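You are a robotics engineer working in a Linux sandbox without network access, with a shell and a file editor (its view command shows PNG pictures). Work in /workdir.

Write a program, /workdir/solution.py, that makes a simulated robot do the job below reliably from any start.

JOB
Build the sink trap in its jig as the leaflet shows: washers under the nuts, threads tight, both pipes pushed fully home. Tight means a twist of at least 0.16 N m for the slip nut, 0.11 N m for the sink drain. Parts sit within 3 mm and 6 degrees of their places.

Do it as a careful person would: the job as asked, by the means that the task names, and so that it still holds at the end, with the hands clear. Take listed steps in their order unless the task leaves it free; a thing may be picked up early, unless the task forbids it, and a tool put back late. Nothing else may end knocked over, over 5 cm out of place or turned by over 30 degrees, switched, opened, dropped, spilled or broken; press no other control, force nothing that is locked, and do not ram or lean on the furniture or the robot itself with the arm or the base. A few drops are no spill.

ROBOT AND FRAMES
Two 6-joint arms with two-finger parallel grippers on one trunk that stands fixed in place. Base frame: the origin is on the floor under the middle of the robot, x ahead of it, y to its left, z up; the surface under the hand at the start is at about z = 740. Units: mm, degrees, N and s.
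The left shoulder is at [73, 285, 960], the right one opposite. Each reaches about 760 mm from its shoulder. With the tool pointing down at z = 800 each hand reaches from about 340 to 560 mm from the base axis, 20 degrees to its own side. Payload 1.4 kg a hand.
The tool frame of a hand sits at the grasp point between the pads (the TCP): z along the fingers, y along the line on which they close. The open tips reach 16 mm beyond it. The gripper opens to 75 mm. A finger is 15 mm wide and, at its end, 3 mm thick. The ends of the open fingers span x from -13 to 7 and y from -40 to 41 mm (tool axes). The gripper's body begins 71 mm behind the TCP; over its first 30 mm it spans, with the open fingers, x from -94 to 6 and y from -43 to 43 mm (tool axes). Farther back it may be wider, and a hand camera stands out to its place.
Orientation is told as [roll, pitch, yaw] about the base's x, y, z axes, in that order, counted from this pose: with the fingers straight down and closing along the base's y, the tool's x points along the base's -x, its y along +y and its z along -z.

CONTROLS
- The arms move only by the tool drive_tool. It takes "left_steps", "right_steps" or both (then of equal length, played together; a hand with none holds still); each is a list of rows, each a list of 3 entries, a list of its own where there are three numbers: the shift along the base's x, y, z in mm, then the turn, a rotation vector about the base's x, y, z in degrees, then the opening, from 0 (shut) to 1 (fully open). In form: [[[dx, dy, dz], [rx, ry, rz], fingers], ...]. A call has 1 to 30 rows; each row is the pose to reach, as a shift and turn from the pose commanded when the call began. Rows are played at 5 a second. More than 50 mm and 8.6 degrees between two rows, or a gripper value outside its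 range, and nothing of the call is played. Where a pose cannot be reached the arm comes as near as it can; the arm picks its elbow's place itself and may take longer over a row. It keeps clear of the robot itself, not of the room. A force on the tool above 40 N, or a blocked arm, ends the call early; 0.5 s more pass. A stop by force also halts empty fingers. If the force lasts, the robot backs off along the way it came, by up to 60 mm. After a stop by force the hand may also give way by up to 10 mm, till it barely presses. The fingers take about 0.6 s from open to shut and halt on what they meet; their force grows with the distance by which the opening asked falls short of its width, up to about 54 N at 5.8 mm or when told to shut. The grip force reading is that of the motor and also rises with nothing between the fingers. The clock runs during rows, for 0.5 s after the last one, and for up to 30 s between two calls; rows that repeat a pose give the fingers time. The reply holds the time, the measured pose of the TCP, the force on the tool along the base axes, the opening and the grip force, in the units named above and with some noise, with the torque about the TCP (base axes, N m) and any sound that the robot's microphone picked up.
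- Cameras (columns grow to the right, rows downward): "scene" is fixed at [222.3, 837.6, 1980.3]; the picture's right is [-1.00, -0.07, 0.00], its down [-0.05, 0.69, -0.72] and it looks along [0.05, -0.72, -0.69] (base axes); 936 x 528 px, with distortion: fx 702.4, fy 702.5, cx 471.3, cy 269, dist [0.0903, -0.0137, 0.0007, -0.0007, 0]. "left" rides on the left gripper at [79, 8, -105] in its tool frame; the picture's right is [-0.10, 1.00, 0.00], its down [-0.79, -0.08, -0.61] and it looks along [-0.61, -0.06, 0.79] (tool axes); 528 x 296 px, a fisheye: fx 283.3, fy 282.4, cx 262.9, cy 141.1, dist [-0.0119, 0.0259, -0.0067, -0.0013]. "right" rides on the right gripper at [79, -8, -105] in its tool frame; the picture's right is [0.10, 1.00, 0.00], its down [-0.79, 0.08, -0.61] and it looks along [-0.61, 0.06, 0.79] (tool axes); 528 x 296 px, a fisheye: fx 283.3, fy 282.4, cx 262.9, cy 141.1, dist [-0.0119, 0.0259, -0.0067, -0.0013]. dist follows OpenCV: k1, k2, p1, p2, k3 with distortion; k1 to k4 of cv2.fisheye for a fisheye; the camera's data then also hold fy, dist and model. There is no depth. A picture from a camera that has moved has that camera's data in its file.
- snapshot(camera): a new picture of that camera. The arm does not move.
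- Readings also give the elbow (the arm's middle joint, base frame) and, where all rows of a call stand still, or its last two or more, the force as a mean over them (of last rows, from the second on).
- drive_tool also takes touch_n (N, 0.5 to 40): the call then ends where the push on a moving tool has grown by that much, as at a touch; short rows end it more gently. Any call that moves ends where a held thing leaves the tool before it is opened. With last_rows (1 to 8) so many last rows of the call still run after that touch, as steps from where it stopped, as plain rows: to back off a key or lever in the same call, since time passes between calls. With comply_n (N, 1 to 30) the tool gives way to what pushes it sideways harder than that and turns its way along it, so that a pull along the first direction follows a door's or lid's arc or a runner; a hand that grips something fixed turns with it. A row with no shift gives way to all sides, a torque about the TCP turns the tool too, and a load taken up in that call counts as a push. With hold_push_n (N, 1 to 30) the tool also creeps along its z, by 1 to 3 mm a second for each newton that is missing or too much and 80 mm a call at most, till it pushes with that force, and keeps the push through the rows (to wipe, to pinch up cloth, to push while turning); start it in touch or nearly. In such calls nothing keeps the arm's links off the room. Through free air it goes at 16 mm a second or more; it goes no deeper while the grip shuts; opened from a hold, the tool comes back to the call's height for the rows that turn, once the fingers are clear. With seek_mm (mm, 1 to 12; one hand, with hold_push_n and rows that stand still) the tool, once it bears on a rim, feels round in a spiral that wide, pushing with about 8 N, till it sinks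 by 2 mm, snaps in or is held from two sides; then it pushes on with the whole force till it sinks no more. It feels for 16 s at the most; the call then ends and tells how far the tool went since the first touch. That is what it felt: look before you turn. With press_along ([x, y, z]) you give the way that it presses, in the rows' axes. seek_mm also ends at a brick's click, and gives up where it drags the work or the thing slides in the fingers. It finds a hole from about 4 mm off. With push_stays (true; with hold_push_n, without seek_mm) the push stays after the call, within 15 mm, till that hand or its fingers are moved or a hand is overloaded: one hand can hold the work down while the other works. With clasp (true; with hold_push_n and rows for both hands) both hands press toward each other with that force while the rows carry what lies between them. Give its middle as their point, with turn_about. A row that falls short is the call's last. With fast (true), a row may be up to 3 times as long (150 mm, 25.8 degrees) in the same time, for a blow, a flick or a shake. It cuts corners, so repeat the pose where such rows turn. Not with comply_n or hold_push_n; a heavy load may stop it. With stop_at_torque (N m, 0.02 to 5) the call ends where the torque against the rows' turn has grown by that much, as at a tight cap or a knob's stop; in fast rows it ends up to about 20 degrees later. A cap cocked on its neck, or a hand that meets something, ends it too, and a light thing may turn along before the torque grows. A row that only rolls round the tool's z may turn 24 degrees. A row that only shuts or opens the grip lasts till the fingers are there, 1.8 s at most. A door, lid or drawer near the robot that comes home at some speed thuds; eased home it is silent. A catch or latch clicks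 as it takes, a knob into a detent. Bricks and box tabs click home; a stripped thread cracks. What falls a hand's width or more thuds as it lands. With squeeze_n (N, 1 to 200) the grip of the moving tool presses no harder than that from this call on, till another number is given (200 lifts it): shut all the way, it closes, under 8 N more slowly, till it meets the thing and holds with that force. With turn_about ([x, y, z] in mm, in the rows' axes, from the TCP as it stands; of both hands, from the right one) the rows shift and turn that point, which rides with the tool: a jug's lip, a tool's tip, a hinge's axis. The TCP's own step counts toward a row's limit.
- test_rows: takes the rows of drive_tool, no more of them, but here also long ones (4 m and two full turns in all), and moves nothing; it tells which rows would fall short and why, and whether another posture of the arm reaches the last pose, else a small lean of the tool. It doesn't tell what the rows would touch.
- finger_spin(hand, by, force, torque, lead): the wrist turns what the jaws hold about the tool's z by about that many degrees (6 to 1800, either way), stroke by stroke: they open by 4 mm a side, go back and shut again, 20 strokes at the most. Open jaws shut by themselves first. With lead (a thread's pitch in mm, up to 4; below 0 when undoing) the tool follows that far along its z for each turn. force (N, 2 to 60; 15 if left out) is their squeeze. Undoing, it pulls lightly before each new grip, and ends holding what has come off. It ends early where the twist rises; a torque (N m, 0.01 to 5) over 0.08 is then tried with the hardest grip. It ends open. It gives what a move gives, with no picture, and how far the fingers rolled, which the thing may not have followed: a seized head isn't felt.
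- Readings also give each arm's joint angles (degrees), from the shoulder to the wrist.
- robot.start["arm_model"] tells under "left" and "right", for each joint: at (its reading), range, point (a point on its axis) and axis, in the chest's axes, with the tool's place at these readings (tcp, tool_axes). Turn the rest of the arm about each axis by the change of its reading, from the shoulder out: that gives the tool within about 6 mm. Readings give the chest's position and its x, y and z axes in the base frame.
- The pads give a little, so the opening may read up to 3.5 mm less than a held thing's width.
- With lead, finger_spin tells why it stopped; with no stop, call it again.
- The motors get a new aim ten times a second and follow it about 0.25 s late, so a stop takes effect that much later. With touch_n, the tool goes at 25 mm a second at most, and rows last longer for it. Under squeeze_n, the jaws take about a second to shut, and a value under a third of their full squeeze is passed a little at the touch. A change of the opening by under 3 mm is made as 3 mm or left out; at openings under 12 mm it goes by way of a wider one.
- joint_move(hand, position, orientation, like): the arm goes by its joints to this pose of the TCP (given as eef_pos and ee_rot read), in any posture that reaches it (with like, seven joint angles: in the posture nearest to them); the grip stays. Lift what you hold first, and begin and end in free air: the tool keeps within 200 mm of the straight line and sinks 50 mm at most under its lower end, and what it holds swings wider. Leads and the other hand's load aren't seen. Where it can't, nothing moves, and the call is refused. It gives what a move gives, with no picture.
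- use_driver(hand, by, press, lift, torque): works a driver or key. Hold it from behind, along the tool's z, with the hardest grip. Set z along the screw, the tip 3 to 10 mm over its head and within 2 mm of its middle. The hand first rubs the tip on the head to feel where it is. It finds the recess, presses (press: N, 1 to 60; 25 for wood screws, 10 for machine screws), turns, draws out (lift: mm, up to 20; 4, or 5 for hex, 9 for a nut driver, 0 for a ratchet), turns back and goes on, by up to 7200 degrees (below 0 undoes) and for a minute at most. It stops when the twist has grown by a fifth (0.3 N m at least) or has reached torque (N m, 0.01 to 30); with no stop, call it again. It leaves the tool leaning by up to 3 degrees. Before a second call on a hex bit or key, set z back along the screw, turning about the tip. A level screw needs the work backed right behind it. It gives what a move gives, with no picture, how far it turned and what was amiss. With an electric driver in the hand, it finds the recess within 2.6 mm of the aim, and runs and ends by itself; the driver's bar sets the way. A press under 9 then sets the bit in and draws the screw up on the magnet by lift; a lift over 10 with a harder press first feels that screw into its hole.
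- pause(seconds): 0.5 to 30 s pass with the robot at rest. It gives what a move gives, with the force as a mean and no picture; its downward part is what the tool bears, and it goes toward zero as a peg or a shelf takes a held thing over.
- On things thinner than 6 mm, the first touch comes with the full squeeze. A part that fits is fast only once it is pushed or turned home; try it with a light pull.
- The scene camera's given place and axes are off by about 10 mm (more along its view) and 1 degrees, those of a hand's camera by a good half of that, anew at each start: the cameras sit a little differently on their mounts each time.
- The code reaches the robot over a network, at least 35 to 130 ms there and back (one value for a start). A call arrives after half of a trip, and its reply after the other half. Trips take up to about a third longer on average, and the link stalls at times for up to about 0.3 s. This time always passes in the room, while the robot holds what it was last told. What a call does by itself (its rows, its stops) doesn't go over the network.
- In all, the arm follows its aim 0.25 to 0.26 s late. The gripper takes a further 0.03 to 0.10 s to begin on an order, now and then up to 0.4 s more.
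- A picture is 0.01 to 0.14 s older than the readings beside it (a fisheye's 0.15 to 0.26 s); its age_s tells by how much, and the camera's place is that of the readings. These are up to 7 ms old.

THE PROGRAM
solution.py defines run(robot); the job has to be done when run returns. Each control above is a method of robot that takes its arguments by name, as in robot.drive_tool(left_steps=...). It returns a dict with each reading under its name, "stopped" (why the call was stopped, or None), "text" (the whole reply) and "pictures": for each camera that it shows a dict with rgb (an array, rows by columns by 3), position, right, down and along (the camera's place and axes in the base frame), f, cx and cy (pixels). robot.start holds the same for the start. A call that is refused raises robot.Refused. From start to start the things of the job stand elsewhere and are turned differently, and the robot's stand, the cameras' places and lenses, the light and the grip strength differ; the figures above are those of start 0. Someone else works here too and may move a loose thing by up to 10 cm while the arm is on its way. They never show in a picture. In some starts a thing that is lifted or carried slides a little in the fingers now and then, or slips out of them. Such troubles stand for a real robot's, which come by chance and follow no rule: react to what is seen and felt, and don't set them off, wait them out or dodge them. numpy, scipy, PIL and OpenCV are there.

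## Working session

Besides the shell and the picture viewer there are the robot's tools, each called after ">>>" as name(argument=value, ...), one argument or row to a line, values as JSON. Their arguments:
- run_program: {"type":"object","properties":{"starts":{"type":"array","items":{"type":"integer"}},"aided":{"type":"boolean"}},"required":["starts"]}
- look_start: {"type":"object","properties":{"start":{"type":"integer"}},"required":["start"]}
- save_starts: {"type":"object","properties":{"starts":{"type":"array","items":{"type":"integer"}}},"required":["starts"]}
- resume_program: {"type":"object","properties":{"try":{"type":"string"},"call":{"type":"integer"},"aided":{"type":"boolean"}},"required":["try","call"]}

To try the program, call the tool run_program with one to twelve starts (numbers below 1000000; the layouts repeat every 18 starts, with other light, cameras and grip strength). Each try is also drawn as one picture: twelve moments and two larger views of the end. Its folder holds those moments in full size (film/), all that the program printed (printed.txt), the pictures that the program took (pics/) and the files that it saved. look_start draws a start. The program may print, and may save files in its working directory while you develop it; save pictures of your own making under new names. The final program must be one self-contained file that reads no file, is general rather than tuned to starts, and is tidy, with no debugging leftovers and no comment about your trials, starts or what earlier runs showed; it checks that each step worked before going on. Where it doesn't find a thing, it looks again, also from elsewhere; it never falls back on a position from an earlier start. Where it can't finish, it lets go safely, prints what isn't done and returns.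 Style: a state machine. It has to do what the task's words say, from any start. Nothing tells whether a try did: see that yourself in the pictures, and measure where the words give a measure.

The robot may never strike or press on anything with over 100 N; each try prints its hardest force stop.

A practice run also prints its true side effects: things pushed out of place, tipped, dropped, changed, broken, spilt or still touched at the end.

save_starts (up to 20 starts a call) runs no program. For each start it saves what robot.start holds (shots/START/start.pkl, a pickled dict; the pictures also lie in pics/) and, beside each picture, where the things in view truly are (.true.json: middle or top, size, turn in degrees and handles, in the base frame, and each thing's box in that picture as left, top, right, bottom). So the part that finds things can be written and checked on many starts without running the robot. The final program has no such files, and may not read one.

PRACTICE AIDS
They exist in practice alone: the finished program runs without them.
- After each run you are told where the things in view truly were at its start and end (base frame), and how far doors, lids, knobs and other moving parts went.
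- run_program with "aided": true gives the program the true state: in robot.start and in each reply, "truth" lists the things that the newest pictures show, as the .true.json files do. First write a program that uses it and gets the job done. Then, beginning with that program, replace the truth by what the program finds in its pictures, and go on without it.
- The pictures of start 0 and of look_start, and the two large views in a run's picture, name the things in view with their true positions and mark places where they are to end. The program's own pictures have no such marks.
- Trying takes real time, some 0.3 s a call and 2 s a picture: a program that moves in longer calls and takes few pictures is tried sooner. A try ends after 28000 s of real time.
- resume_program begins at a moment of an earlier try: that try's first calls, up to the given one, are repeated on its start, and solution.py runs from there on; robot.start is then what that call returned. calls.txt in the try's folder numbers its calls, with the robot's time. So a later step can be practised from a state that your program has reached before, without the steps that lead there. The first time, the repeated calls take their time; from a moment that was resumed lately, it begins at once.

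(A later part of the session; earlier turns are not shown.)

```bash
cd /workdir; cat src/d_hand.py src/e_kin.py src/f_arm.py src/g_models.py
```

```text
# ---------------------------------------------------------------- the gripper
# Finger points are (x, u, z) in the tool's frame, with u counted outward from the pad.

FULL_OPENING = 75.0
FINGER_TIP = [(-17.6, 0.5, 1.9), (-4.4, 0.1, 14.5), (7.4, 0.5, 16.0), (6.5, 3.0, 14.5), (6.65, 7.65, -12.5)]
FINGER_EDGES = {-1: [(-46.6, 1.9, -35.6)] + FINGER_TIP + [(6.4, 23.7, -50.1), (3.8, 25.7, -63.0)],
                1: [(-55.2, 1.8, -46.2)] + FINGER_TIP + [(7.1, 24.7, -55.1), (6.8, 25.0, -62.0)]}
SLIDER_EDGES = ([(7.25, -8.0, -64.9), (7.25, -33.0, -64.9)], [(3.3, -35.3, -65.1), (1.5, -35.3, -71.7)])
FINGER_BALLS = np.array([  # x, u, z, radius
    (5.3, 1.6, 14.3, 1.7), (1.0, 1.6, 14.0, 1.7), (-3.2, 1.6, 13.3, 1.7),
    (4.8, 2.1, 9.5, 2.2), (-1.5, 2.1, 9.0, 2.2), (-7.5, 2.1, 8.0, 2.2),
    (4.3, 2.7, 3.0, 2.7), (-5.0, 2.7, 2.5, 2.7), (-14.0, 2.7, 1.5, 2.7),
    (3.6, 3.5, -5.0, 3.5), (-8.0, 3.5, -5.0, 3.5), (-19.0, 3.5, -5.5, 3.5),
    (2.5, 4.6, -15.0, 4.7), (-11.0, 4.6, -15.0, 4.7), (-25.0, 4.6, -15.0, 4.7),
    (0.5, 7.0, -27.0, 7.5), (-16.0, 7.0, -27.0, 7.5), (-32.0, 7.0, -27.0, 7.5),
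    (-2.0, 10.5, -41.0, 10.5), (-21.0, 10.5, -41.0, 10.5), (-40.0, 10.5, -41.0, 10.5),
    (-3.0, 14.0, -57.0, 14.0), (-29.0, 14.0, -57.0, 14.0), (-55.0, 14.0, -57.0, 14.0), (-78.0, 13.0, -68.0, 15.0)])
BODY_BALLS = np.array([(x, y, -78.0, 17.0) for x in (-82, -56, -30, -4) for y in (-32, -11, 11, 32)]
                      + [(-44, 0, -105, 36), (-44, 0, -135, 36), (15, 0, -118, 15), (42, 0, -118, 14), (62, 0, -116, 14)])


def finger_points(points, side, finger, opening):
    P = np.array(points, float)
    P[..., 1] = side * finger * (P[..., 1] + opening / 2)
    return P


def nominal_seat(side):
    """The hand camera's pose in the tool's frame, as designed."""
    return shift(79, -8 * side, -105) @ rot_z(90 - 5.6 * side) @ rot_x(-37.75)


def finger_shape(side, opening):
    lines = [finger_points(FINGER_EDGES[finger], side, finger, opening) for finger in (-1, 1)]
    lines += [finger_points(edge, side, -1, opening) for edge in SLIDER_EDGES]
    return Shape([Lines(*map(list, lines))], (0, 0, -20), 1.0)


def hand_blocks(side, opening):
    """Corners of convex blocks that cover what the hand's own camera sees of it."""
    blocks = [[(x, y, z) for x in (-94, 9) for y in (-47, 47) for z in (-71, -100)],
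              finger_points([(x, u, z) for x in (-15, 7.5) for u in (-35.5, 25) for z in (-64.8, -80)], side, -1, opening),
              finger_points([(x, u, z) for x in (-94, -70) for u in (-35.5, 25) for z in (-64.8, -80)], side, 1, opening)]
    for finger, edge in FINGER_EDGES.items():
        blocks.append(finger_points(FINGER_TIP, side, finger, opening))
        upper = edge[:2] + edge[5:] + [(-70, 2, -63), (-70, 25, -63), (7, 25, -72), (7, 3, -63)]
        blocks.append(finger_points(upper, side, finger, opening))
    return [np.array(block, float) for block in blocks]


@functools.lru_cache(maxsize=200)
def hand_balls(side, opening):
    """Balls (x, y, z, radius) that cover the gripper and its camera."""
    fingers = [finger_points(FINGER_BALLS, side, finger, opening) for finger in (-1, 1)]
    return np.vstack(fingers + [BODY_BALLS, [(83, -8 * side, -110, 24)]])


# ---------------------------------------------------------------- arm kinematics

TOOL_DOWN = np.diag([-1.0, 1.0, -1.0, 1.0])
JOINT_LOW = np.array([-148.0, -88.0, 22.0, -88.0, 3.0, -118.0])
JOINT_HIGH = np.array([173.0, 118.0, 175.0, 88.0, 177.0, 118.0])
WRIST_TO_TCP = np.array([44.0, 0.0, 166.3])
UPPER_ARM, FOREARM, WRIST_LINK = 264.0, np.array([-60.0, 0.0, 245.0]), 74.0
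STIFFNESS = np.radians([80.0, 80.0, 80.0, 10.0, 10.0, 10.0])  # N m per degree


class Kinematics:
    """One arm's links. side is +1 for the right arm and -1 for its mirror image, the left one."""

    def __init__(self, side):
        self.side = side
        self.base = np.array([60.0, -300.0 * side, 960.0])

    def frames(self, q):
        s, q = self.side, np.moveaxis(np.asarray(q, float), -1, 0)
        F = [shift(self.base) @ rot_z(s * q[0])]
        for link in (shift(20, 0, 0) @ rot_y(q[1]), shift(0, 0, UPPER_ARM) @ rot_y(q[2]), shift(FOREARM) @ rot_y(q[3]),
                     shift(0, 0, WRIST_LINK) @ rot_x(s * (q[4] - 90)), rot_z(s * q[5]), shift(WRIST_TO_TCP)):
            F.append(F[-1] @ link)
        return F

    def tool(self, q):
        return self.frames(q)[-1]

    def axes(self, F):
        signs = (self.side, 1, 1, 1, self.side, self.side)
        return [sign * f[..., :3, column] for f, sign, column in zip(F, signs, (2, 1, 1, 1, 0, 2))]

    def jacobian(self, q, point):
        """Shift of a point that rides with the tool (mm) and turn of the tool (degrees) for each degree of each joint."""
        F = self.frames(q)
        axes = np.array(self.axes(F))
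        return np.hstack([np.radians(np.cross(axes, point - np.array([f[:3, 3] for f in F[:6]]))), axes]).T

    def gravity(self, q):
        """Rough torque of the arm's weight on each joint, N m."""
        F = self.frames(q)
        masses = ((1, 1.3, (0, 0, 132, 1)), (2, 1.0, (-50, 0, 130, 1)), (3, 0.45, (0, 0, 55, 1)), (5, 1.0, (10, 0, 60, 1)))
        middles = [(k, mass, F[k] @ middle) for k, mass, middle in masses]
        torques = []
        for j, axis in enumerate(self.axes(F)):
            moment = sum(mass * (middle - F[j][..., 3]) for k, mass, middle in middles if k >= j)
            torques.append(9.81e-3 * (axis[..., 1] * moment[..., 0] - axis[..., 0] * moment[..., 1]))
        return np.stack(torques, -1)

    def joints(self, T):
        """Joint angles for tool poses; a pose too far away gives a stretched elbow, beyond its range."""
        s = self.side
        wrist = T[..., :3, 3] - T[..., :3, :3] @ WRIST_TO_TCP - self.base
        azimuth = np.degrees(np.arctan2(wrist[..., 1], wrist[..., 0]))
        M = rot_z(-azimuth) @ T
        sway = np.degrees(np.arcsin(np.clip(-M[..., 1, 2], -1, 1)))
        pitch = (np.degrees(np.arctan2(M[..., 0, 2], M[..., 2, 2])) + 60) % 360 - 60
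        roll = np.degrees(np.arctan2(M[..., 1, 0], M[..., 1, 1]))
        r = np.hypot(wrist[..., 0], wrist[..., 1]) - 20 - WRIST_LINK * np.sin(np.radians(pitch))
        z = wrist[..., 2] - WRIST_LINK * np.cos(np.radians(pitch))
        a, b = UPPER_ARM, norm(FOREARM)
        cosine = (r * r + z * z - a * a - b * b) / (2 * a * b)
        bend = np.arccos(np.clip(cosine, -1, 1))
        shoulder = np.degrees(np.arctan2(r, z) - np.arctan2(b * np.sin(bend), a + b * np.cos(bend)))
        elbow = np.degrees(bend + np.arctan2(-FOREARM[0], FOREARM[2])) - 100 * np.maximum(cosine - 1, 0)
        return np.stack([s * azimuth, shoulder, elbow, pitch - shoulder - elbow, 90 + s * sway, s * roll], -1)


def joint_margin(q):
    return np.minimum(q - JOINT_LOW, JOINT_HIGH - q).min(-1)


# How an arm truly stands differs from its readings by joint offsets, by the give of its gears under the
# motors' torque, and by their play.
ARM_ERROR_SPREAD = np.array([2.5] * 6 + [0.02, 0.03, 0.04, 0.3, 0.3, 0.2] + [0.08, 0.02, 0.02, 0.05, 0.06, 0.06])


def arm_bends(errors, gravity, lead):
    give, play = errors[6:12] + [0.06, 0.06, 0.06, 0.5, 0.5, 0.5], errors[12:] + [0.08, 0, 0, 0, 0.02, 0.02]
    torque = gravity - [0, 9, 5, 0, 0, 0] - STIFFNESS * lead
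    return errors[:6] + give * torque - play * np.clip(np.divide(lead, [0.25, 1.2, 0.8, 0.7, 0.7, 0.5]), -1, 1)


# ---------------------------------------------------------------- moving an arm

HOME = np.array([0.0, -12.0, 97.0, 70.0, 90.0, 0.0])
JOINT_SETS = np.array([[(k >> j) & 1 for j in range(6)] for k in range(64)], float)


class Trouble(Exception):
    """A step did not work out; the message says how."""


class Arm:
    """One arm. Its joints stick within a dead band round their command, so it is commanded joint by joint."""
    JERK = np.array([0.12, 0.18, 0.28, 0.18, 0.1, 0.1])
    PULL = np.array([0.35, 0.4, 0.3, 0.3, 0.28, 0.32])

    def __init__(self, robot, name, arms):
        self.robot, self.name, self.arms = robot, name, arms
        self.side = 1 if name == 'right' else -1
        self.links = Kinematics(self.side)
        self.errors, self.drift = np.zeros(len(ARM_ERROR_SPREAD)), np.zeros(6)
        self.seat = nominal_seat(self.side)
        self.fingers, self.squeeze = 1.0, 200.0
        self.held, self.hold, self.width = None, IDENTITY, 0.0
        self.bias, self.more_band, self.more_tap = np.array([0, 0.07, -0.2, 0, 0, 0]), np.zeros(6), np.zeros((2, 6))
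        self.way = np.zeros(6)
        self.read(robot.start)
        self.command, self.in_step = self.q, False

    @property
    def other(self):
        return next(arm for arm in self.arms if arm is not self)

    def read(self, reply):
        told = shift(reply[self.name + '_eef_pos'])
        told[:3, :3] = Rotation.from_euler('xyz', reply[self.name + '_ee_rot'], degrees=True).as_matrix()
        q, noise = np.delete(np.array(reply[self.name + '_joint angles'], float), 2), np.repeat([0.05, 0.03], 3)
        miss, J = difference(self.links.tool(q), told @ TOOL_DOWN) / noise, self.links.jacobian(q, told[:3, 3]) / noise[:, None]
        self.q = q + np.linalg.solve(J.T @ J + np.eye(6) / 0.03 ** 2, J.T @ miss)
        self.opening = float(reply[self.name + '_gripper_width'])
        self.force = np.array(reply[self.name + '_contact_force'], float)

    def call(self, control, **arguments):
        reply = getattr(self.robot, control)(**arguments)
        for arm in self.arms:
            arm.read(reply)
        return reply

    # -- where the hand is

    def true_joints(self, q, lead=0.0):
        return q + self.drift + arm_bends(self.errors, self.links.gravity(q), lead)

    def joints(self):
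        """How the joints truly stand now."""
        return self.true_joints(self.q, self.command - self.q)

    def tool(self):
        return self.links.tool(self.joints())

    def readings_for(self, q):
        """The readings at which the joints truly stand at q."""
        return 2 * q - self.true_joints(q, self.balance(q))

    def look(self):
        picture = HandPicture(self.robot.snapshot(camera=self.name)['pictures'][self.name], self)
        picture.place()
        return picture

    # -- commands

    def band(self, q):
        """How far the command runs ahead of joints that move."""
        return np.array([0.18, 0.13 * max(self.links.gravity(q)[1], 4.0), 0.9, 0.72, 0.68, 0.55]) + self.more_band

    def balance(self, q):
        """The lead of the command that just bears the arm and what it holds."""
        if self.held is None:
            return self.bias
        return self.bias + self.load_for(apply(self.links.tool(q) @ self.hold, self.held.shape.middle), self.held.weight * UP, q=q)

    def load_for(self, point, force, torque=(0, 0, 0), q=None):
        """The further lead with which the tool exerts a force (N) at a point, and a torque (N m)."""
        J = self.links.jacobian(self.q if q is None else q, point)
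        return (np.degrees(np.asarray(force) @ J[:3]) / 1000 + np.asarray(torque) @ J[3:]) / STIFFNESS

    def learn_lag(self, slid):
        """Learn from joints that have just slid through free air."""
        surprise = slid * np.clip(self.command - self.q - self.balance(self.q) - self.way * self.band(self.q), -0.8, 0.8)
        note('lag', self, slid)
        self.bias = self.bias + 0.15 * surprise
        self.more_band = np.clip(self.more_band + 0.1 * self.way * surprise, -0.4, 0.8)

    def row_count(self, a, b):
        """How many rows it takes at least to go from one set of joint angles to another."""
        probe = self.links.tool(np.linspace(a, b, 9))
        steps = as_nudge(inv(probe[:-1]) @ probe[1:])
        return 8 * max(np.linalg.norm(steps[:, :3], axis=1).max() / 42, np.linalg.norm(steps[:, 3:], axis=1).max() / 7.8,
                       np.abs(b - a).max() / 80)

    def rows_to(self, commands):
        rows = [self.command]
        for command in np.clip(commands, JOINT_LOW, JOINT_HIGH):
            rows += list(np.linspace(rows[-1], command, int(self.row_count(rows[-1], command)) + 2)[1:])
        return rows[1:]

    def eased(self, a, b):
        """The way from a to b, begun and ended gently, so that the arm does not swing."""
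        count = self.row_count(a, b)
        speeds = np.sin(np.linspace(0, np.pi, int(1.15 * count + 2.2 * np.sqrt(count)) + 4)[1:-1]) ** 1.5
        speeds = np.minimum(speeds, 0.8 if count > 8 else 1.0)
        return list(a + np.outer(np.cumsum(speeds) / speeds.sum(), b - a))

    def play(self, commands, rest=1, **options):
        """Run through joint commands. Returns why the robot stopped early, or None."""
        rows = self.rows_to(list(commands) + [commands[-1]] * rest)
        while rows:
            batch, rows = rows[:30], rows[30:]
            origin = self.links.tool(self.command)
            steps = [difference(origin, T) for T in self.links.tool(np.array(batch))]
            steps = [[step[:3].tolist(), step[3:].tolist(), self.fingers] for step in steps]
            reply = self.call('drive_tool', squeeze_n=self.squeeze, **{self.name + '_steps': steps}, **options)
            self.command = batch[-1]
            stopped = reply['stopped'] or next((key for key in reply if 'out of reach' in key), None)
            if stopped:
                self.command, self.in_step, self.way = self.q, False, np.zeros(6)
                return stopped
        return None

    def jump(self, q):
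        """Go by the robot's own joint move, after which the command is known exactly."""
        T = self.links.tool(q)
        angles = Rotation.from_matrix((T @ TOOL_DOWN)[:3, :3]).as_euler('xyz', degrees=True)
        reply = self.call('joint_move', hand=self.name, position=T[:3, 3].tolist(), orientation=angles.tolist(),
                          like=np.insert(q, 2, 0.0).tolist())
        self.command, self.in_step = (self.q, False) if reply['stopped'] else (np.array(q, float), True)

    def follow(self, path, rest=1, load=None, **options):
        """Take the joints along a path, leading each one by its lag, and by load(q) if that is given."""
        commands, here, command, way = [], self.q, self.command, self.way
        for q in path:
            moving = np.abs(q - here) > 0.15
            way, here = np.where(moving, np.sign(q - here), way), np.where(moving, q, here)
            lead = self.balance(q) + way * self.band(q)
            command = np.where(moving, q + lead, command) if load is None else here + lead + load(q)
            commands.append(command)
        self.way = way
        return self.play(commands, rest, **options)

    def glide(self, goal, pace=10.0, point=(0, 0, 0), force=None, **options):
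        """Take a point of the tool in a straight line to where it is at the pose `goal`, by `pace` mm a row at most."""
        def load(q):
            return self.load_for(apply(self.links.tool(q), point), force, q=q)

        start, goal = self.tool() @ shift(point), goal @ shift(point)
        way = difference(start, goal)
        count = int(1.5 * max(norm(way[:3]), 2 * norm(way[3:])) / pace) + 2
        poses = np.array([displaced(start, way * share) for share in (1 - np.cos(np.linspace(0, np.pi, count + 1)[1:])) / 2])
        path = self.links.joints(poses @ inv(shift(point))) - self.joints() + self.readings_for(self.joints())
        if joint_margin(path).min() < -1.5:
            raise Trouble('the %s arm cannot reach that far' % self.name)
        return self.follow(path, load=None if force is None else load, **options)

    def tap(self, change, load=0.0, free=True):
        """Move joints a little by a short pull, after which none is left on the verge of slipping."""
        before, way, size = self.joints(), np.sign(change), np.abs(change)
        side, level = (way > 0).astype(int), self.readings_for(before) + self.balance(self.q) + load
        pull = 1.4 * self.band(self.q) + self.PULL + self.more_tap[side, range(6)] + size + 0.4 * (1 - np.exp(-size / 0.7))
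        stopped = self.play([level + way * pull, level + change], rest=0)
        moved = way * (self.joints() - before)
        lesson = np.where(moved < 0.06, 0.1 + 0.4 * np.minimum(size, 0.6), 0.35 * np.clip(size - moved, -0.8, 0.5))
        self.more_tap[side, range(6)] = np.clip(self.more_tap[side, range(6)] + free * np.abs(way) * lesson, -1.2, 1.5)
        self.way = np.zeros(6)
        note('tap', self, change, self.joints() - before)
        return stopped

    def best_change(self, miss, point, weights):
        """The joint changes expected to leave the least weighted miss, given that a joint that moves also jerks."""
        A, b = weights @ self.links.jacobian(self.joints(), point), weights @ miss
        B, noise = A * JOINT_SETS[:, None], np.sum(A * A, 0)
        changes = np.linalg.solve(B.swapaxes(1, 2) @ B + np.diag(0.02 + 0.02 * noise), (b @ B)[..., None])[..., 0] * JOINT_SETS
        left = np.sum((changes @ A.T - b) ** 2, 1) + (0.6 * self.JERK ** 2 * JOINT_SETS + 0.05 * changes ** 2) @ noise
        return changes[np.argmin(left)]

    def settle(self, goal, aim, tries=8):
        """Bring the tool to a pose as closely as the aim asks. Returns the weighted miss that is left."""
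        for attempt in range(tries + 1):
            miss, point = aim.miss(self.tool(), goal)
            left = norm(aim.weights @ miss)
            if left < 1.0 or attempt == tries:
                break
            change = self.best_change(miss, point, aim.weights)
            if not change.any():
                break
            far = attempt < 3 and left > 3 and np.abs(self.links.joints(goal) - self.joints()).max() > 4.5
            if self.glide(goal, pace=4, point=aim.point) if far else self.tap(change):
                raise Trouble('the %s hand ran into something' % self.name)
        return left

    def press(self, goal, point, force, torque=(0, 0, 0), rows=3):
        """Command a pose of the tool, and on top of it a force at a point and a torque, all built up evenly."""
        q = self.links.joints(goal) - self.joints() + self.q
        load = self.load_for(point, force, torque)
        self.way = np.clip((q + load - self.q) / 0.5, -1, 1)
        command = q + self.balance(q) + load + 0.7 * self.way * self.band(q)
        return self.play(np.linspace(self.command, command, rows + 1)[1:])

    def relax(self, rows=2):
        """Stop pressing."""
        self.way = np.zeros(6)
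        return self.play(np.linspace(self.command, self.readings_for(self.joints()) + self.balance(self.q), rows + 1)[1:], rest=0)

    def grip(self, opening=0.0, squeeze=200.0):
        self.fingers, self.squeeze = float(np.clip(opening / FULL_OPENING, 0, 1)), squeeze
        return self.play([self.command], rest=2)


class Aim:
    """How exactly a point of the tool is to be placed: across and along an axis, in tilt and in spin about the axis."""

    def __init__(self, point=(0, 0, 0), axis=UP, across=1.0, along=1.0, tilt=1.5, spin=3.0):
        self.point = np.array(point, float)
        on = np.outer(unit(axis), unit(axis))
        self.weights = np.zeros((6, 6))
        self.weights[:3, :3] = on / along + (np.eye(3) - on) / across
        self.weights[3:, 3:] = on / spin + (np.eye(3) - on) / tilt

    def miss(self, tool, goal):
        here = tool @ shift(self.point)
        return difference(here, goal @ shift(self.point)), here[:3, 3]


class HandPicture(Picture):
    """A hand camera's picture, with the state of the arm that took it."""

    def __init__(self, data, arm):
        super().__init__(data)
        self.arm, self.q, self.lead, self.opening = arm, arm.q, arm.command - arm.q, arm.opening
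        self.whole, self.hues, self.kind, self.other_q = self.free, None, None, arm.other.q

    def place(self):
        """Work out the camera's pose, and which pixels the gripper covers, from the present calibration."""
        self.tool = self.arm.links.tool(self.arm.true_joints(self.q, self.lead))
        self.pose = self.tool @ self.arm.seat
        covered = np.zeros(self.whole.shape, np.uint8)
        for block in hand_blocks(self.arm.side, self.opening):
            for corners in block[ConvexHull(block, qhull_options='QJ').simplices]:
                self.paint(covered, apply(inv(self.arm.seat), corners), 1)
        self.free = self.whole & (cv2.dilate(covered, np.ones((5, 5), np.uint8)) == 0)


# ---------------------------------------------------------------- the jig and the parts
# Each part's frame has z up as it is assembled, and its origin at its lowest point.

TABLE, NEUTRAL, WOOD, BROWN, BLUE, RED, UNKNOWN = range(7)
WHITE, CHROME = 7, 8  # two kinds of NEUTRAL


def rectangle(x0, x1, y0, y1, z):
    return [(x0, y0, z), (x1, y0, z), (x1, y1, z), (x0, y1, z), (x0, y0, z)]


def jig_shape():
    """The jig, with x from SINK to WALL and its labels toward -y."""
    plate, wall, cheek = 10.1, 85.8, 76.5
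    solids, lines = [Box((-110, -60, 0), (110, 60, plate))], [rectangle(-110, 110, -60, 60, z) for z in (0, plate)]
    for s in (-1, 1):
        solids += [Box((s * 58.1, -32, plate), (s * 78.2, 32, wall - 1.7)), Box((s * 61, -32, plate), (s * 78.2, 32, wall))]
        lines += [rectangle(s * 19.8, s * 60.6, -53, -38.1, plate), rectangle(s * 61, s * 78.2, -32, 32, wall),
                  [(s * 78.2, -32, plate), (s * 78.2, 32, plate)]]
        for u in (-1, 1):
            solids.append(Box((s * 31.15, u * 17.9, plate), (s * 78.2, u * 32, cheek - 1.7)))
            lines += [[(s * 78.2, u * 32, wall), (s * 78.2, u * 32, plate), (s * 31.15, u * 32, plate),
                       (s * 31.15, u * 32, cheek), (s * 58.1, u * 32, cheek)],
                      [(s * 31.15, u * 32, plate), (s * 31.15, u * 17.9, plate), (s * 31.15, u * 17.9, cheek - 2.9)],
                      [(s * 31.15, u * 32, cheek), (s * 31.15, u * 20.8, cheek)]]
    return Shape(solids + [Lines(*lines)], (0, 0, 30), 130, 1.5)


def turned_shape(profile, rings, hue=None):
    profile = np.array(profile, float)
    (radius, top), bottom = profile.max(0), profile[:, 1].min()
    return Shape([Turned(profile, profile[rings])], (0, 0, (top + bottom) / 2), np.hypot(radius, (top - bottom) / 2) + 1, 0.6, hue)


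def bend_leg(length):
    profile = [(14, 0), (17.5, 0), (17.5, length - 30), (21.5, length - 28), (21.5, length), (20, length),
               (20, length - 3), (16.2, length - 3.1), (16.2, length - 26), (14, length - 26)]
    return Turned(profile, profile[3:6])


def pipe(length):
    return Turned([(14, 0), (16, 0), (16, length), (14, length)], [(16, length), (14, length)])


JIG = jig_shape()
BEND = Shape([(Elbow(40, 17.5, 180), shift(0, 0, 57.5) @ rot_x(-90)), (bend_leg(72.5), shift(-40, 0, 57.5)),
              (bend_leg(52.5), shift(40, 0, 57.5))], (0, 0, 70), 90)
WALL_ARM = Shape([(pipe(45), shift(0, 0, 45) @ rot_x(180)), (Elbow(30, 16, 90), shift(30, 0, 45) @ rot_x(90) @ rot_z(90)),
                  (pipe(125), shift(30, 0, 75) @ rot_y(90))], (70, 0, 50), 105)
TAILPIECE = turned_shape([(14, 0), (16, 0), (16, 85), (14, 85)], [0, 1, 2, 3])
NUT = turned_shape([(22, 0), (25.5, 0), (25.5, 18), (24.5, 20), (16.85, 20), (16.85, 16.6), (22, 16.6)], [0, 1, 3, 4, 5])
DRAIN = turned_shape([(16.5, 0), (20, 0), (20, 37), (29, 37), (29, 39), (18, 39), (16.5, 36.5)], [0, 1, 3, 4, 5])
FLANGE = turned_shape([(16.8, 0), (29, 0), (29, 6.7), (25.2, 11.7), (21.5, 16), (16.8, 16)], [0, 1, 2, 5])
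WASHER = turned_shape([(16.5, 0), (18.1, 0), (19, 9.8), (16.5, 9.8)], [0, 1, 2, 3], BLUE)
GASKET = turned_shape([(10.6, 0), (13, 0), (13, 7.3), (16, 7.3), (16, 9.8), (10.6, 9.8)], [0, 1, 3, 4, 5], RED)
STRAINER = turned_shape([(0, 0), (16.5, 0), (16.5, 12), (21, 12), (21, 13.5), (3, 13.5), (3, 21), (6.3, 21), (6.3, 31.5),
                         (4.3, 33.5), (0, 33.5)], [1, 4, 7, 9])
BOARD = Shape([Box((-110, -67.5, 0), (110, 67.5, 14)), Lines(*[rectangle(-110, 110, -67.5, 67.5, z) for z in (0, 14)])],
              (0, 0, 7), 130, 1.5)
PEGS = Shape([(Turned([(0, 14), (r, 14), (r, top), (0, top)], []), shift(x, y, 0))
              for x, y, r, top in ((-75, -35, 17, 22), (-5, -35, 17, 22), (65, -35, 14, 22), (-75, 30, 13, 34))], (0, 0, 20), 110)
LEAFLET = Shape([(Box((-225, 0, 0), (225, 150, 340)), rot_x(-30))], (0, 150, 110), 300, 3.0)
LEAFLET_FACE = apply(rot_x(-33), [(-222, 0, 0), (222, 0, 0), (222, 0, 340), (-222, 0, 340)])
JIG_LABELS = [np.array(rectangle(s * 17, s * 64, -56, -35, 10)[:4], float) for s in (-1, 1)]
```

```bash
cd /workdir; cat src/i_find.py src/j_space.py src/k_parts.py
```

```text
# ---------------------------------------------------------------- finding things

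class Thing:
    """Something on the table. tilts are the turns about its x in which it can come to rest, the usual one first."""

    def __init__(self, name, shape, colour=CHROME, tilts=(0,), is_round=True, pose=None):
        self.name, self.shape, self.colour, self.tilts, self.is_round, self.pose = name, shape, colour, tilts, is_round, pose

    @property
    def middle(self):
        return apply(self.pose, self.shape.middle)

    def rides_on(self, thing):
        return self is thing

    def resting(self, tilt):
        """Its pose when it rests with this tilt, its middle over the origin."""
        T = rot_x(tilt) @ shift(-self.shape.middle)
        return shift(0, 0, -apply(T, self.shape.surface(1.5))[:, 2].min()) @ T

    def distance(self, P):
        return self.shape.distance(apply(inv(self.pose), P))


def evidence(picture, colour):
    """For each pixel, how much it speaks for (up to 1) or against (down to -1) a thing of this colour."""
    votes = np.array([-1, -1, -1, -1, -1, -1, 0], np.float32)
    votes[NEUTRAL] = 0 if colour == BLUE else -1
    votes[NEUTRAL if colour in (WHITE, CHROME) else colour] = 1
    if colour == WHITE:  # white bleeds into its darker surroundings
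        return cv2.erode(votes[picture.kind], np.ones((3, 3), np.uint8))
    return votes[picture.kind]


def stencil(xy, cell, half, sure=slice(None)):
    """Weights on a square grid that add up to 1 over the sure points and to -1 over a band round all of them."""
    def covered(points):
        mask = np.zeros((2 * half + 1, 2 * half + 1), np.uint8)
        i = np.clip(np.round(points / cell).astype(int) + half, 0, 2 * half)
        mask[i[:, 1], i[:, 0]] = 1
        return cv2.morphologyEx(mask, cv2.MORPH_CLOSE, np.ones((3, 3), np.uint8))

    whole, band = covered(xy), cv2.getStructuringElement(cv2.MORPH_ELLIPSE, (7, 7))
    outside, inside = cv2.dilate(whole, band) - whole, covered(xy[sure]) * (1 - 0.6 * cv2.erode(whole, band))
    return (inside / inside.sum() - outside / outside.sum()).astype(np.float32)


def seen_from_above(P):
    """Which of a surface's points are uppermost."""
    cells = np.round((P[:, :2] - P[:, :2].min(0)) / 2.5).astype(int)
    top = np.full(cells.max(0) + 1, -np.inf)
    np.maximum.at(top, tuple(cells.T), P[:, 2])
    return P[:, 2] > top[tuple(cells.T)] - 2


def shine(picture, shape, T):
    """How much lighter than the table the lighter parts of a thing are; this tells white plastic from chrome."""
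    P = shape.surface(3.0)
    uv = picture.project(apply(T, P[~shape.hides(P, inv(T)[:3, 3])]))
    uv, green = uv[picture.shows(uv)], picture.rgb[..., 1] + np.float32(4)
    if len(uv) < 10 or not np.any(picture.kind == TABLE):
        return 0.55
    return float(np.log(np.percentile(sample(green, uv[None]), 80) / np.median(green[picture.kind == TABLE])))


def plane_grid(xs, ys, z):
    x, y = np.meshgrid(xs, ys)
    return np.stack([x, y, np.full(x.shape, float(z))], -1)


class TopView:
    """Where the pictures show a colour, seen from above on one level."""
    CELL = 3.0

    def __init__(self, pictures, colour, jig, height, depth):
        self.turn = rot_z(heading(jig[:3, 0]))
        self.points = apply(jig, plane_grid(np.arange(-580, 581, self.CELL), np.arange(-330, depth, self.CELL), height))
        votes, weights = 0.0, 1e-3
        for picture in pictures:
            uv, ray = picture.pixels(self.points), self.points - picture.pose[:3, 3]
            trust = np.array([1, 1, 1, 0.1, 1, 1, 0], np.float32)[picture.kind]
            weight = sample(trust, uv) * (1e5 * ray[..., 2] / np.linalg.norm(ray, axis=-1) ** 3) ** 2
            votes, weights = votes + weight * sample(evidence(picture, colour), uv), weights + weight
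        self.map = (votes / weights).astype(np.float32)

    def erase(self, thing, margin):
        near = np.linalg.norm(self.points - thing.middle, axis=-1) < thing.shape.radius + margin
        self.map[near] = np.where(thing.distance(self.points[near]) < margin, -1, self.map[near])

    def best_places(self, weights_at, yaws, count, apart):
        """The best (score, pose) pairs for a pattern whose weights are given for each yaw."""
        scores = np.array([cv2.filter2D(self.map, -1, weights_at(yaw), borderType=cv2.BORDER_REPLICATE) for yaw in yaws])
        best, places = scores.max(0), []
        for _ in range(count):
            i = np.unravel_index(np.argmax(best), best.shape)
            places.append((best[i] / 2, shift(*self.points[i][:2], TABLE_Z) @ self.turn @ rot_z(yaws[np.argmax(scores[:, i[0], i[1]])])))
            best[np.linalg.norm(self.points - self.points[i], axis=-1) < apart] = -2
        return places

    def places_for(self, thing, tilt, count):
        rest = thing.resting(tilt)
        P, half = apply(rest, thing.shape.surface(1.5)), int(thing.shape.radius / self.CELL) + 4
        lopsided = not thing.is_round or tilt % 180
        yaws = np.arange(0, 360, 6 if thing.shape.radius > 40 else 30) if lopsided else [0]
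        places = self.best_places(lambda yaw: stencil(apply(rot_z(yaw), P)[:, :2], self.CELL, half), yaws, count, 30)
        return [T @ rest for score, T in places if score > 0.12]


def find_leaflet(pictures, jig):
    """The pose of the leaflet's lower edge."""
    view = TopView(pictures, NEUTRAL, jig, 0, 380)
    grid = view.CELL * plane_grid(np.arange(-85, 86), np.arange(-55, 56), 0)

    def weights_at(yaw):
        x, y, _ = np.moveaxis(apply(rot_z(-yaw), grid), -1, 0)
        inside = (np.abs(x) < 220) & (y > 0) & (y < 40)
        outside = (np.abs(x) < 240) & (np.abs(y) < 30) & ~inside
        return (inside / inside.sum() - outside / outside.sum()).astype(np.float32)

    score, pose = view.best_places(weights_at, np.arange(-30, 31, 2), 1, 0)[0]
    return pose if score > 0.5 else None


def in_camera(picture, things):
    return [(thing.shape, inv(picture.pose) @ thing.pose) for thing in things]


def silhouette_match(picture, thing, T, others, reach):
    """Slide a thing's silhouette, at pose T in the camera's frame, by up to `reach` mm onto its colour.

    Returns the match (up to 1), the share of the silhouette that could be judged, and the pose.
    """
    cell = np.clip(thing.shape.radius / 35, 1.0, 2.5)
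    middle = apply(T, thing.shape.middle)
    facing, depth = swing(UP, middle), norm(middle)
    half, play = int(1.15 * thing.shape.radius / cell) + 4, int(reach / cell)
    P = apply(inv(facing) @ T, thing.shape.surface(1.5))
    mirrors_no_table = seen_from_above(apply(picture.pose @ facing, P)) if thing.colour == CHROME else slice(None)
    weights = stencil(P[:, :2] / P[:, 2:] * depth, cell, half, mirrors_no_table)
    line = cell * np.arange(-half - play, half + play + 1)
    grid = apply(facing, plane_grid(line, line, depth))
    patch = sample(evidence(picture, thing.colour), picture.project(grid))
    known = sample((picture.kind != UNKNOWN).astype(np.float32), picture.project(grid))
    for shape, U in others:
        hidden = shape.hides(apply(inv(U), grid[::3, ::3].reshape(-1, 3) * (1 - 25 / depth)), inv(U)[:3, 3])
        known[np.kron(hidden.reshape(grid[::3, ::3].shape[:2]), np.ones((3, 3), bool))[:len(line), :len(line)]] = 0
    scores = cv2.matchTemplate(patch * known, weights, cv2.TM_CCORR)
    judged = cv2.matchTemplate(known, np.abs(weights), cv2.TM_CCORR)
    away = np.linalg.norm(plane_grid(*[np.arange(-play, play + 1)] * 2, 0), axis=-1) / max(play, 1)
    i, j = np.unravel_index(np.argmax(scores / (judged + 0.5) - 0.1 * away ** 2), scores.shape)
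    return scores[i, j] / (judged[i, j] + 0.05), judged[i, j] / 2, swing(middle, grid[half + i, half + j]) @ T


def locate(thing, guess, pictures, others, reach=20.0, least=0.0):
    """Fit a thing, starting from a guess of its pose, in the pictures that show it best. Returns a score and its pose."""
    shape, middle = thing.shape, apply(guess, thing.shape.middle)
    others = [other for other in others if norm(other.middle - middle) < other.shape.radius + shape.radius + 90]
    skin = apply(guess, shape.surface(8.0))
    worth = {p: np.mean(p.shows(p.pixels(skin))) ** 2 * 300 / max(norm(p.pose[:3, 3] - middle), 150) for p in pictures}
    views = []
    for p in sorted(pictures, key=worth.get, reverse=True)[:5]:
        if worth[p] > 0.1 * max(worth.values()) > 0:
            match, judged, T = silhouette_match(p, thing, inv(p.pose) @ guess, in_camera(p, others), reach)
            views.append((judged * worth[p] + 1e-6, match, p, p.pose @ T))
    views = sorted(views, key=lambda view: -view[0])[:3]
    if not views:
        return 0.0, guess
    weights, matches, pictures, poses = zip(*[view for view in views if view[0] > 0.2 * views[0][0]])
    match = np.average(matches, weights=weights)
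    if match < least:
        return 0.0, guess

    rays = [unit(apply(T, shape.middle) - p.pose[:3, 3]) for p, T in zip(pictures, poses)]
    across = [np.eye(3) - np.outer(ray, ray) for ray in rays]
    prior = np.diag([0.01, 0.01, 0.15])
    centre = np.linalg.solve(prior + sum(across), prior @ middle + sum(A @ p.pose[:3, 3] for A, p in zip(across, pictures)))
    start = shift(centre - middle) @ guess
    slips = [turn_vector(swing(centre - p.pose[:3, 3], ray))@p.pose[:3, :3] for p, ray in zip(pictures, rays)]

    def pose_of(x):
        return about(centre, nudge(x)) @ start

    def poses_of(x):
        return [turn(slip) @ inv(p.pose) @ pose_of(x) for p, slip in zip(pictures, x[6:].reshape(-1, 3))]

    x, spread = np.append(np.zeros(6), slips), [10, 10, 4, 3, 3, 8] + [0.5, 0.5, 0.2] * len(pictures)
    for stages in ((6, 4), (3, 2)):
        outlines = [Outline(p, shape, T, in_camera(p, others)) for p, T in zip(pictures, poses_of(x))]
        x, _ = fit(poses_of, outlines, spread, stages, x)
    support = np.average([outline.support(T) for outline, T in zip(outlines, poses_of(x))], weights=weights)
    match = np.average([silhouette_match(p, thing, T, in_camera(p, others), 2)[0] for p, T in zip(pictures, poses_of(x))], weights=weights)
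    light = np.average([shine(p, shape, T) for p, T in zip(pictures, poses_of(x))], weights=weights)
    doubt = {WHITE: 0.6 - light, CHROME: light - 0.5}.get(thing.colour, 0.0)
    return (match + support) / 2 - 0.5 * max(doubt, 0.0), pose_of(x)


# ---------------------------------------------------------------- keeping clear of things

FAR, ROOMY = 40.0, 22.0
LEVERS = np.radians([650.0, 600.0, 450.0, 260.0, 200.0, 110.0])  # mm that the hand moves for a degree of each joint
LINK_BALLS = {1: [(0, 0, 80, 42), (0, 0, 140, 40), (0, 0, 200, 40), (0, 0, 264, 46)],
              2: [(-45, 0, 55, 40), (-60, 0, 105, 36), (-60, 0, 150, 36), (-60, 0, 195, 36), (-60, 0, 245, 46)],
              3: [(0, 0, 37, 40), (0, 0, 74, 46)]}
TRUNK = Thing('trunk', Shape([Box((-70, -420, 825), (147, 420, 890)), Box((-90, -45, 890), (0, 45, 1600))], (0, 0, 900), 700, 5.0),
              pose=IDENTITY)


def moved_balls(T, balls):
    balls = np.asarray(balls, float)
    P = apply(T, balls[:, :3])
    return np.concatenate([P, np.broadcast_to(balls[:, 3:], P.shape[:-1] + (1,))], -1)


def load_balls(thing, hold):
    """Balls that cover a thing held at pose `hold` in the tool's frame."""
    P = thing.shape.surface(14.0 if thing.shape.radius > 40 else 10.0)
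    return moved_balls(hold, np.hstack([P, np.ones((len(P), 1))]))


def tool_balls(arm, opening=None):
    """Balls, in the tool's frame, that cover the hand and what it holds now."""
    balls = hand_balls(arm.side, arm.opening if opening is None else opening)
    return balls if arm.held is None else np.vstack([balls, load_balls(arm.held, arm.hold)])


def arm_balls(arm, q, on_tool):
    """The balls of the links, then those on the tool, in the base frame, for true joint angles q."""
    F = arm.links.frames(q)
    return np.concatenate([moved_balls(F[k], balls) for k, balls in LINK_BALLS.items()] + [moved_balls(F[-1], on_tool)], -2)


def ball_thing(balls):
    middle = balls[:, :3].mean(0)
    radius = np.max(np.linalg.norm(balls[:, :3] - middle, axis=1) + balls[:, 3])
    return Thing('arm', Shape([Balls(balls)], middle, radius, 2.0), pose=IDENTITY)


def ball_things(balls):
    """An arm's balls as two obstacles: its links and its hand."""
    return [ball_thing(group) for group in np.split(balls, [sum(map(len, LINK_BALLS.values()))])]


def gaps(balls, things):
    """The least distance, up to FAR, from each set of balls to the table and the things."""
    P, r = balls[..., :3], balls[..., 3]
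    gap = np.minimum(P[..., 2] - TABLE_Z - r, FAR)
    for thing in things:
        near = np.linalg.norm(P - thing.middle, axis=-1) - r < thing.shape.radius + FAR
        if near.any():
            gap[near] = np.minimum(gap[near], thing.distance(P[near]) - r[near])
    return gap.min(-1)


def ball_gap(some, others):
    some, others = some.reshape(-1, 4), others.reshape(-1, 4)
    return (cdist(some[:, :3], others[:, :3]) - some[:, 3:] - others[:, 3]).min()


def travel(a, b):
    """A measure, in mm, of the way between two sets of joint angles."""
    return np.linalg.norm((np.asarray(b) - a) * LEVERS, axis=-1)


def cheapest_route(start, moves, is_goal, effort=4000):
    """Best-first search that tests a move only once it looks best. Returns the moves' details, or None.

    moves(state) yields (cost, estimate of the rest, next state, test); test() gives None or (further cost, detail).
    """
    order = itertools.count()
    heap, reached = [(0.0, next(order), 0.0, start, None, [])], set()
    while heap and effort > 0:
        estimate, _, cost, state, test, route = heapq.heappop(heap)
        if state in reached:
            continue
        if test is not None:
            effort -= 1
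            result = test()
            if result is not None:
                heapq.heappush(heap, (estimate + result[0], next(order), cost + result[0], state, None, route + [result[1]]))
        elif is_goal(state):
            return route
        else:
            reached.add(state)
            for step, rest, following, test in moves(state):
                heapq.heappush(heap, (cost + step + rest, next(order), cost + step, following, test, route))
    return None


def find_path(arm, start, goal, on_tool, things, chance):
    """Joint angles to pass through from start to goal, with room to spare except close to the two ends."""
    ends = np.array([start, goal])
    tight = gaps(arm_balls(arm, ends, on_tool), things) - 1.5
    tools = arm.links.tool(ends)
    backed = [shift(0, 0, up) @ tools @ shift(0, 0, -back) for up, back in ((50, 0), (0, 50), (40, 40), (110, 0), (80, 60), (170, 50))]
    homes = [[q[0], *HOME[1:]] for q in ends] + [[q[0], -25, 90, *q[3:]] for q in ends]
    centres = np.vstack([ends, homes])
    scattered = centres[chance.integers(len(centres), size=60)] + chance.normal(size=(60, 6)) * [15, 15, 15, 20, 20, 30]
    vias = np.vstack([arm.links.joints(np.vstack(backed)), homes, scattered])
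    vias = vias[joint_margin(vias) > 3]
    nodes = np.vstack([ends, vias[gaps(arm_balls(arm, vias, on_tool), things) > ROOMY + 5]])

    def test(i, j):
        Q = np.linspace(nodes[i], nodes[j], int(travel(nodes[i], nodes[j]) / 12) + 2)
        needed = np.minimum(ROOMY, np.min([gap + 0.08 * travel(end, Q) for gap, end in zip(tight, ends)], 0))
        return (0.0, nodes[j]) if np.all(gaps(arm_balls(arm, Q, on_tool), things) > needed) else None

    def moves(i):
        for j, (step, rest) in enumerate(zip(travel(nodes[i], nodes), travel(nodes[1], nodes))):
            yield step + 40, rest, j, functools.partial(test, i, j)

    return cheapest_route(0, moves, lambda i: i == 1, 300)


def outward(azimuth, tilt, roll=0.0):
    """Orientation of a tool that leans from straight down toward an azimuth."""
    return rot_z(azimuth) @ rot_y(-np.asarray(tilt, float)) @ TOOL_DOWN @ rot_z(roll)


def viewpoints(arm, target, near, far, dip, chance, count=2500):
    """True joint angles at which the camera sees a target `dip` degrees beyond the fingertips, and their ranges."""
    R = outward(heading(target - arm.links.base) + chance.uniform(-55, 55, count), chance.uniform(-25, 45, count),
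                chance.uniform(-45, 45, count))
    ranges = chance.uniform(near, far, count)
    seen = apply(arm.seat @ rot_x(dip), ranges[:, None] * UP)
    Q = arm.links.joints(shift(target) @ R @ shift(-seen))
    usable = joint_margin(Q) > 4
    return Q[usable], ranges[usable]


# ---------------------------------------------------------------- the parts, how they can be held and where they go

CORNER, TIP, PAD = (4.0, 0, 12.5), (1.5, 0, 10.5), (-1.0, 0, 6.0)  # points of the finger pads, in the tool's frame
SINK_MOUTH, WALL_MOUTH = np.array([-40.0, 0, 130.0]), np.array([40.0, 0, 110.0])  # in the bend's frame
SOCKET_DEPTH = 26.0


class Part(Thing):
    """A part of the trap. It is gripped across its round stretches: (frame with z along the axis, width, pad point, cost)."""

    def __init__(self, name, shape, colour, weight, tilts, stretches, is_round=True, squeeze=200.0, passable=True):
        self.weight, self.squeeze, self.passable, self.fitted = weight, squeeze, passable, False
        super().__init__(name, shape, colour, tilts, is_round)
        self.leeway = 1.6 if passable else 0.8
        self.spins = rot_z(np.arange(0.0, 360.0, 10.0 if is_round else 360.0))
        leans = np.arange(-180.0, 180.0, 7.5 if is_round else 15.0)
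        turns = outward(*[a.ravel() for a in np.meshgrid([0.0] if is_round else np.arange(0.0, 360.0, 15.0), leans)])
        grips = np.vstack([frame @ turns @ shift(-np.array(pad)) for frame, width, pad, cost in stretches])
        widths, costs = np.repeat([(width, cost) for frame, width, pad, cost in stretches], len(turns), 0).T
        free = np.zeros(len(grips), bool)
        for width, side in itertools.product(set(widths), (-1, 1)):
            balls = moved_balls(grips[widths == width], hand_balls(side, width + 4))
            free[widths == width] = ((shape.distance(balls[..., :3]) - balls[..., 3]).min(1) > 0.8) & (free[widths == width] | (side < 0))
        self.grips, self.widths, self.grip_costs = grips[free], widths[free], costs[free]

    def goes(self, base, place, way=(0, 0, -1), entry=10.0, mouth=(0, 0, 0), stroke=0.0, play=(0.2, 0.2, 0.8, 0.4, 0.4, 0.5), pivot=0.0):
        """It belongs at `place` in the frame of `base`, and goes in for `entry` mm along `way`, in its own frame.

        mouth is its point that has to be watched; a screw needs room for a stroke of so many degrees.
        Once fitted it may still shift, and turn about a pivot at this height, by about `play`.
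        """
        self.base, self.place, self.way, self.entry, self.run = base, place, np.array(way, float), entry, entry + 14.0
        self.mouth, self.stroke, self.play, self.pivot = np.array(mouth, float), stroke, np.array(play), pivot * UP
        return self

    @property
    def pose(self):
        """A fitted part goes along with its base."""
        return self.base.pose @ self.local if self.fitted else self.local

    @pose.setter
    def pose(self, T):
        self.local = inv(self.base.pose) @ T if self.fitted else T

    def mark(self, fitted, pose):
        self.fitted = fitted
        self.pose = pose

    def rides_on(self, thing):
        return self is thing or (self.fitted and self.base.rides_on(thing))

    def goal(self):
        """Its pose in the finished trap."""
        return (self.base.goal() if isinstance(self.base, Part) and not self.base.fitted else self.base.pose) @ self.place


def make_parts(jig):
    """The parts in the leaflet's order."""
    def at(z, x=0.0):
        return shift(x, 0, z)

    bend = Part('trap bend', BEND, WHITE, 0.8, (87, -87), is_round=False,
                stretches=[(at(117, -40), 43, PAD, 0), (at(97, 40), 43, PAD, 0), (at(80, -40), 35, PAD, 0), (at(66, 40), 35, PAD, 5)])
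    bend.goes(jig, at(11.7), entry=60, mouth=(0, 0, 75), play=(0.5, 0.5, 0.3, 1.0, 1.8, 0.6), pivot=57.5)
    washers = [Part('slip washer', WASHER, BLUE, 0.0, (0,), [(at(7.5), 38, CORNER, 0)], squeeze=5.0, passable=False)
               .goes(bend, shift(mouth - 3 * UP), entry=3) for mouth in (SINK_MOUTH, WALL_MOUTH)]
    nuts = [Part('slip nut', NUT, WHITE, 0.1, (0, 180, 90), [(at(11), 51, TIP, 0)])
            .goes(bend, shift(mouth - 11 * UP), entry=17, stroke=50) for mouth in (SINK_MOUTH, WALL_MOUTH)]
    tailpiece = Part('tailpiece', TAILPIECE, CHROME, 0.6, (90, 79, 0), [(at(z), 32, PAD, 0) for z in (12, 30, 55, 72)])
    tailpiece.goes(bend, shift(SINK_MOUTH - SOCKET_DEPTH * UP), entry=SOCKET_DEPTH + 9, play=(0.2, 0.2, 0.5, 0.7, 0.7, 0.5), pivot=20)
    arm = Part('wall arm', WALL_ARM, WHITE, 0.5, (-90, 90), is_round=False,
               stretches=[(at(47), 32, TIP, 0)] + [(at(75, x) @ rot_y(90), 32, PAD, 0.1 * x) for x in (45, 85, 125)])
    arm.goes(bend, shift(WALL_MOUTH - SOCKET_DEPTH * UP), entry=SOCKET_DEPTH + 9, play=(0.2, 0.2, 0.5, 0.7, 0.7, 1.5), pivot=20)
    flange = Part('wall flange', FLANGE, CHROME, 0.3, (0, 180), [(at(6.3), 58, CORNER, 10), (at(3.5), 58, PAD, 0)])
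    flange.goes(arm, at(75, 130.5) @ rot_y(-90), way=(0, 0, 1), entry=40.5, mouth=(0, 0, 16))
    gasket = Part('gasket', GASKET, RED, 0.0, (0, 180), [(at(8.5), 32, CORNER, 0)], squeeze=5.0, passable=False)
    gasket.goes(tailpiece, at(85 - 7.3), entry=7.3)
    drain = Part('sink drain', DRAIN, CHROME, 0.6, (0, 180, 76), [(at(38), 58, PAD, 0), (at(14), 40, PAD, 20)])
    drain.goes(tailpiece, at(85 - 3), entry=7, stroke=50)
    strainer = Part('strainer', STRAINER, CHROME, 0.2, (0, 35, 69), [(at(27), 12.6, TIP, 0)], passable=False)
    strainer.goes(drain, at(39 - 12), entry=12)
    return [bend, *washers, *nuts, tailpiece, arm, flange, gasket, drain, strainer]
```

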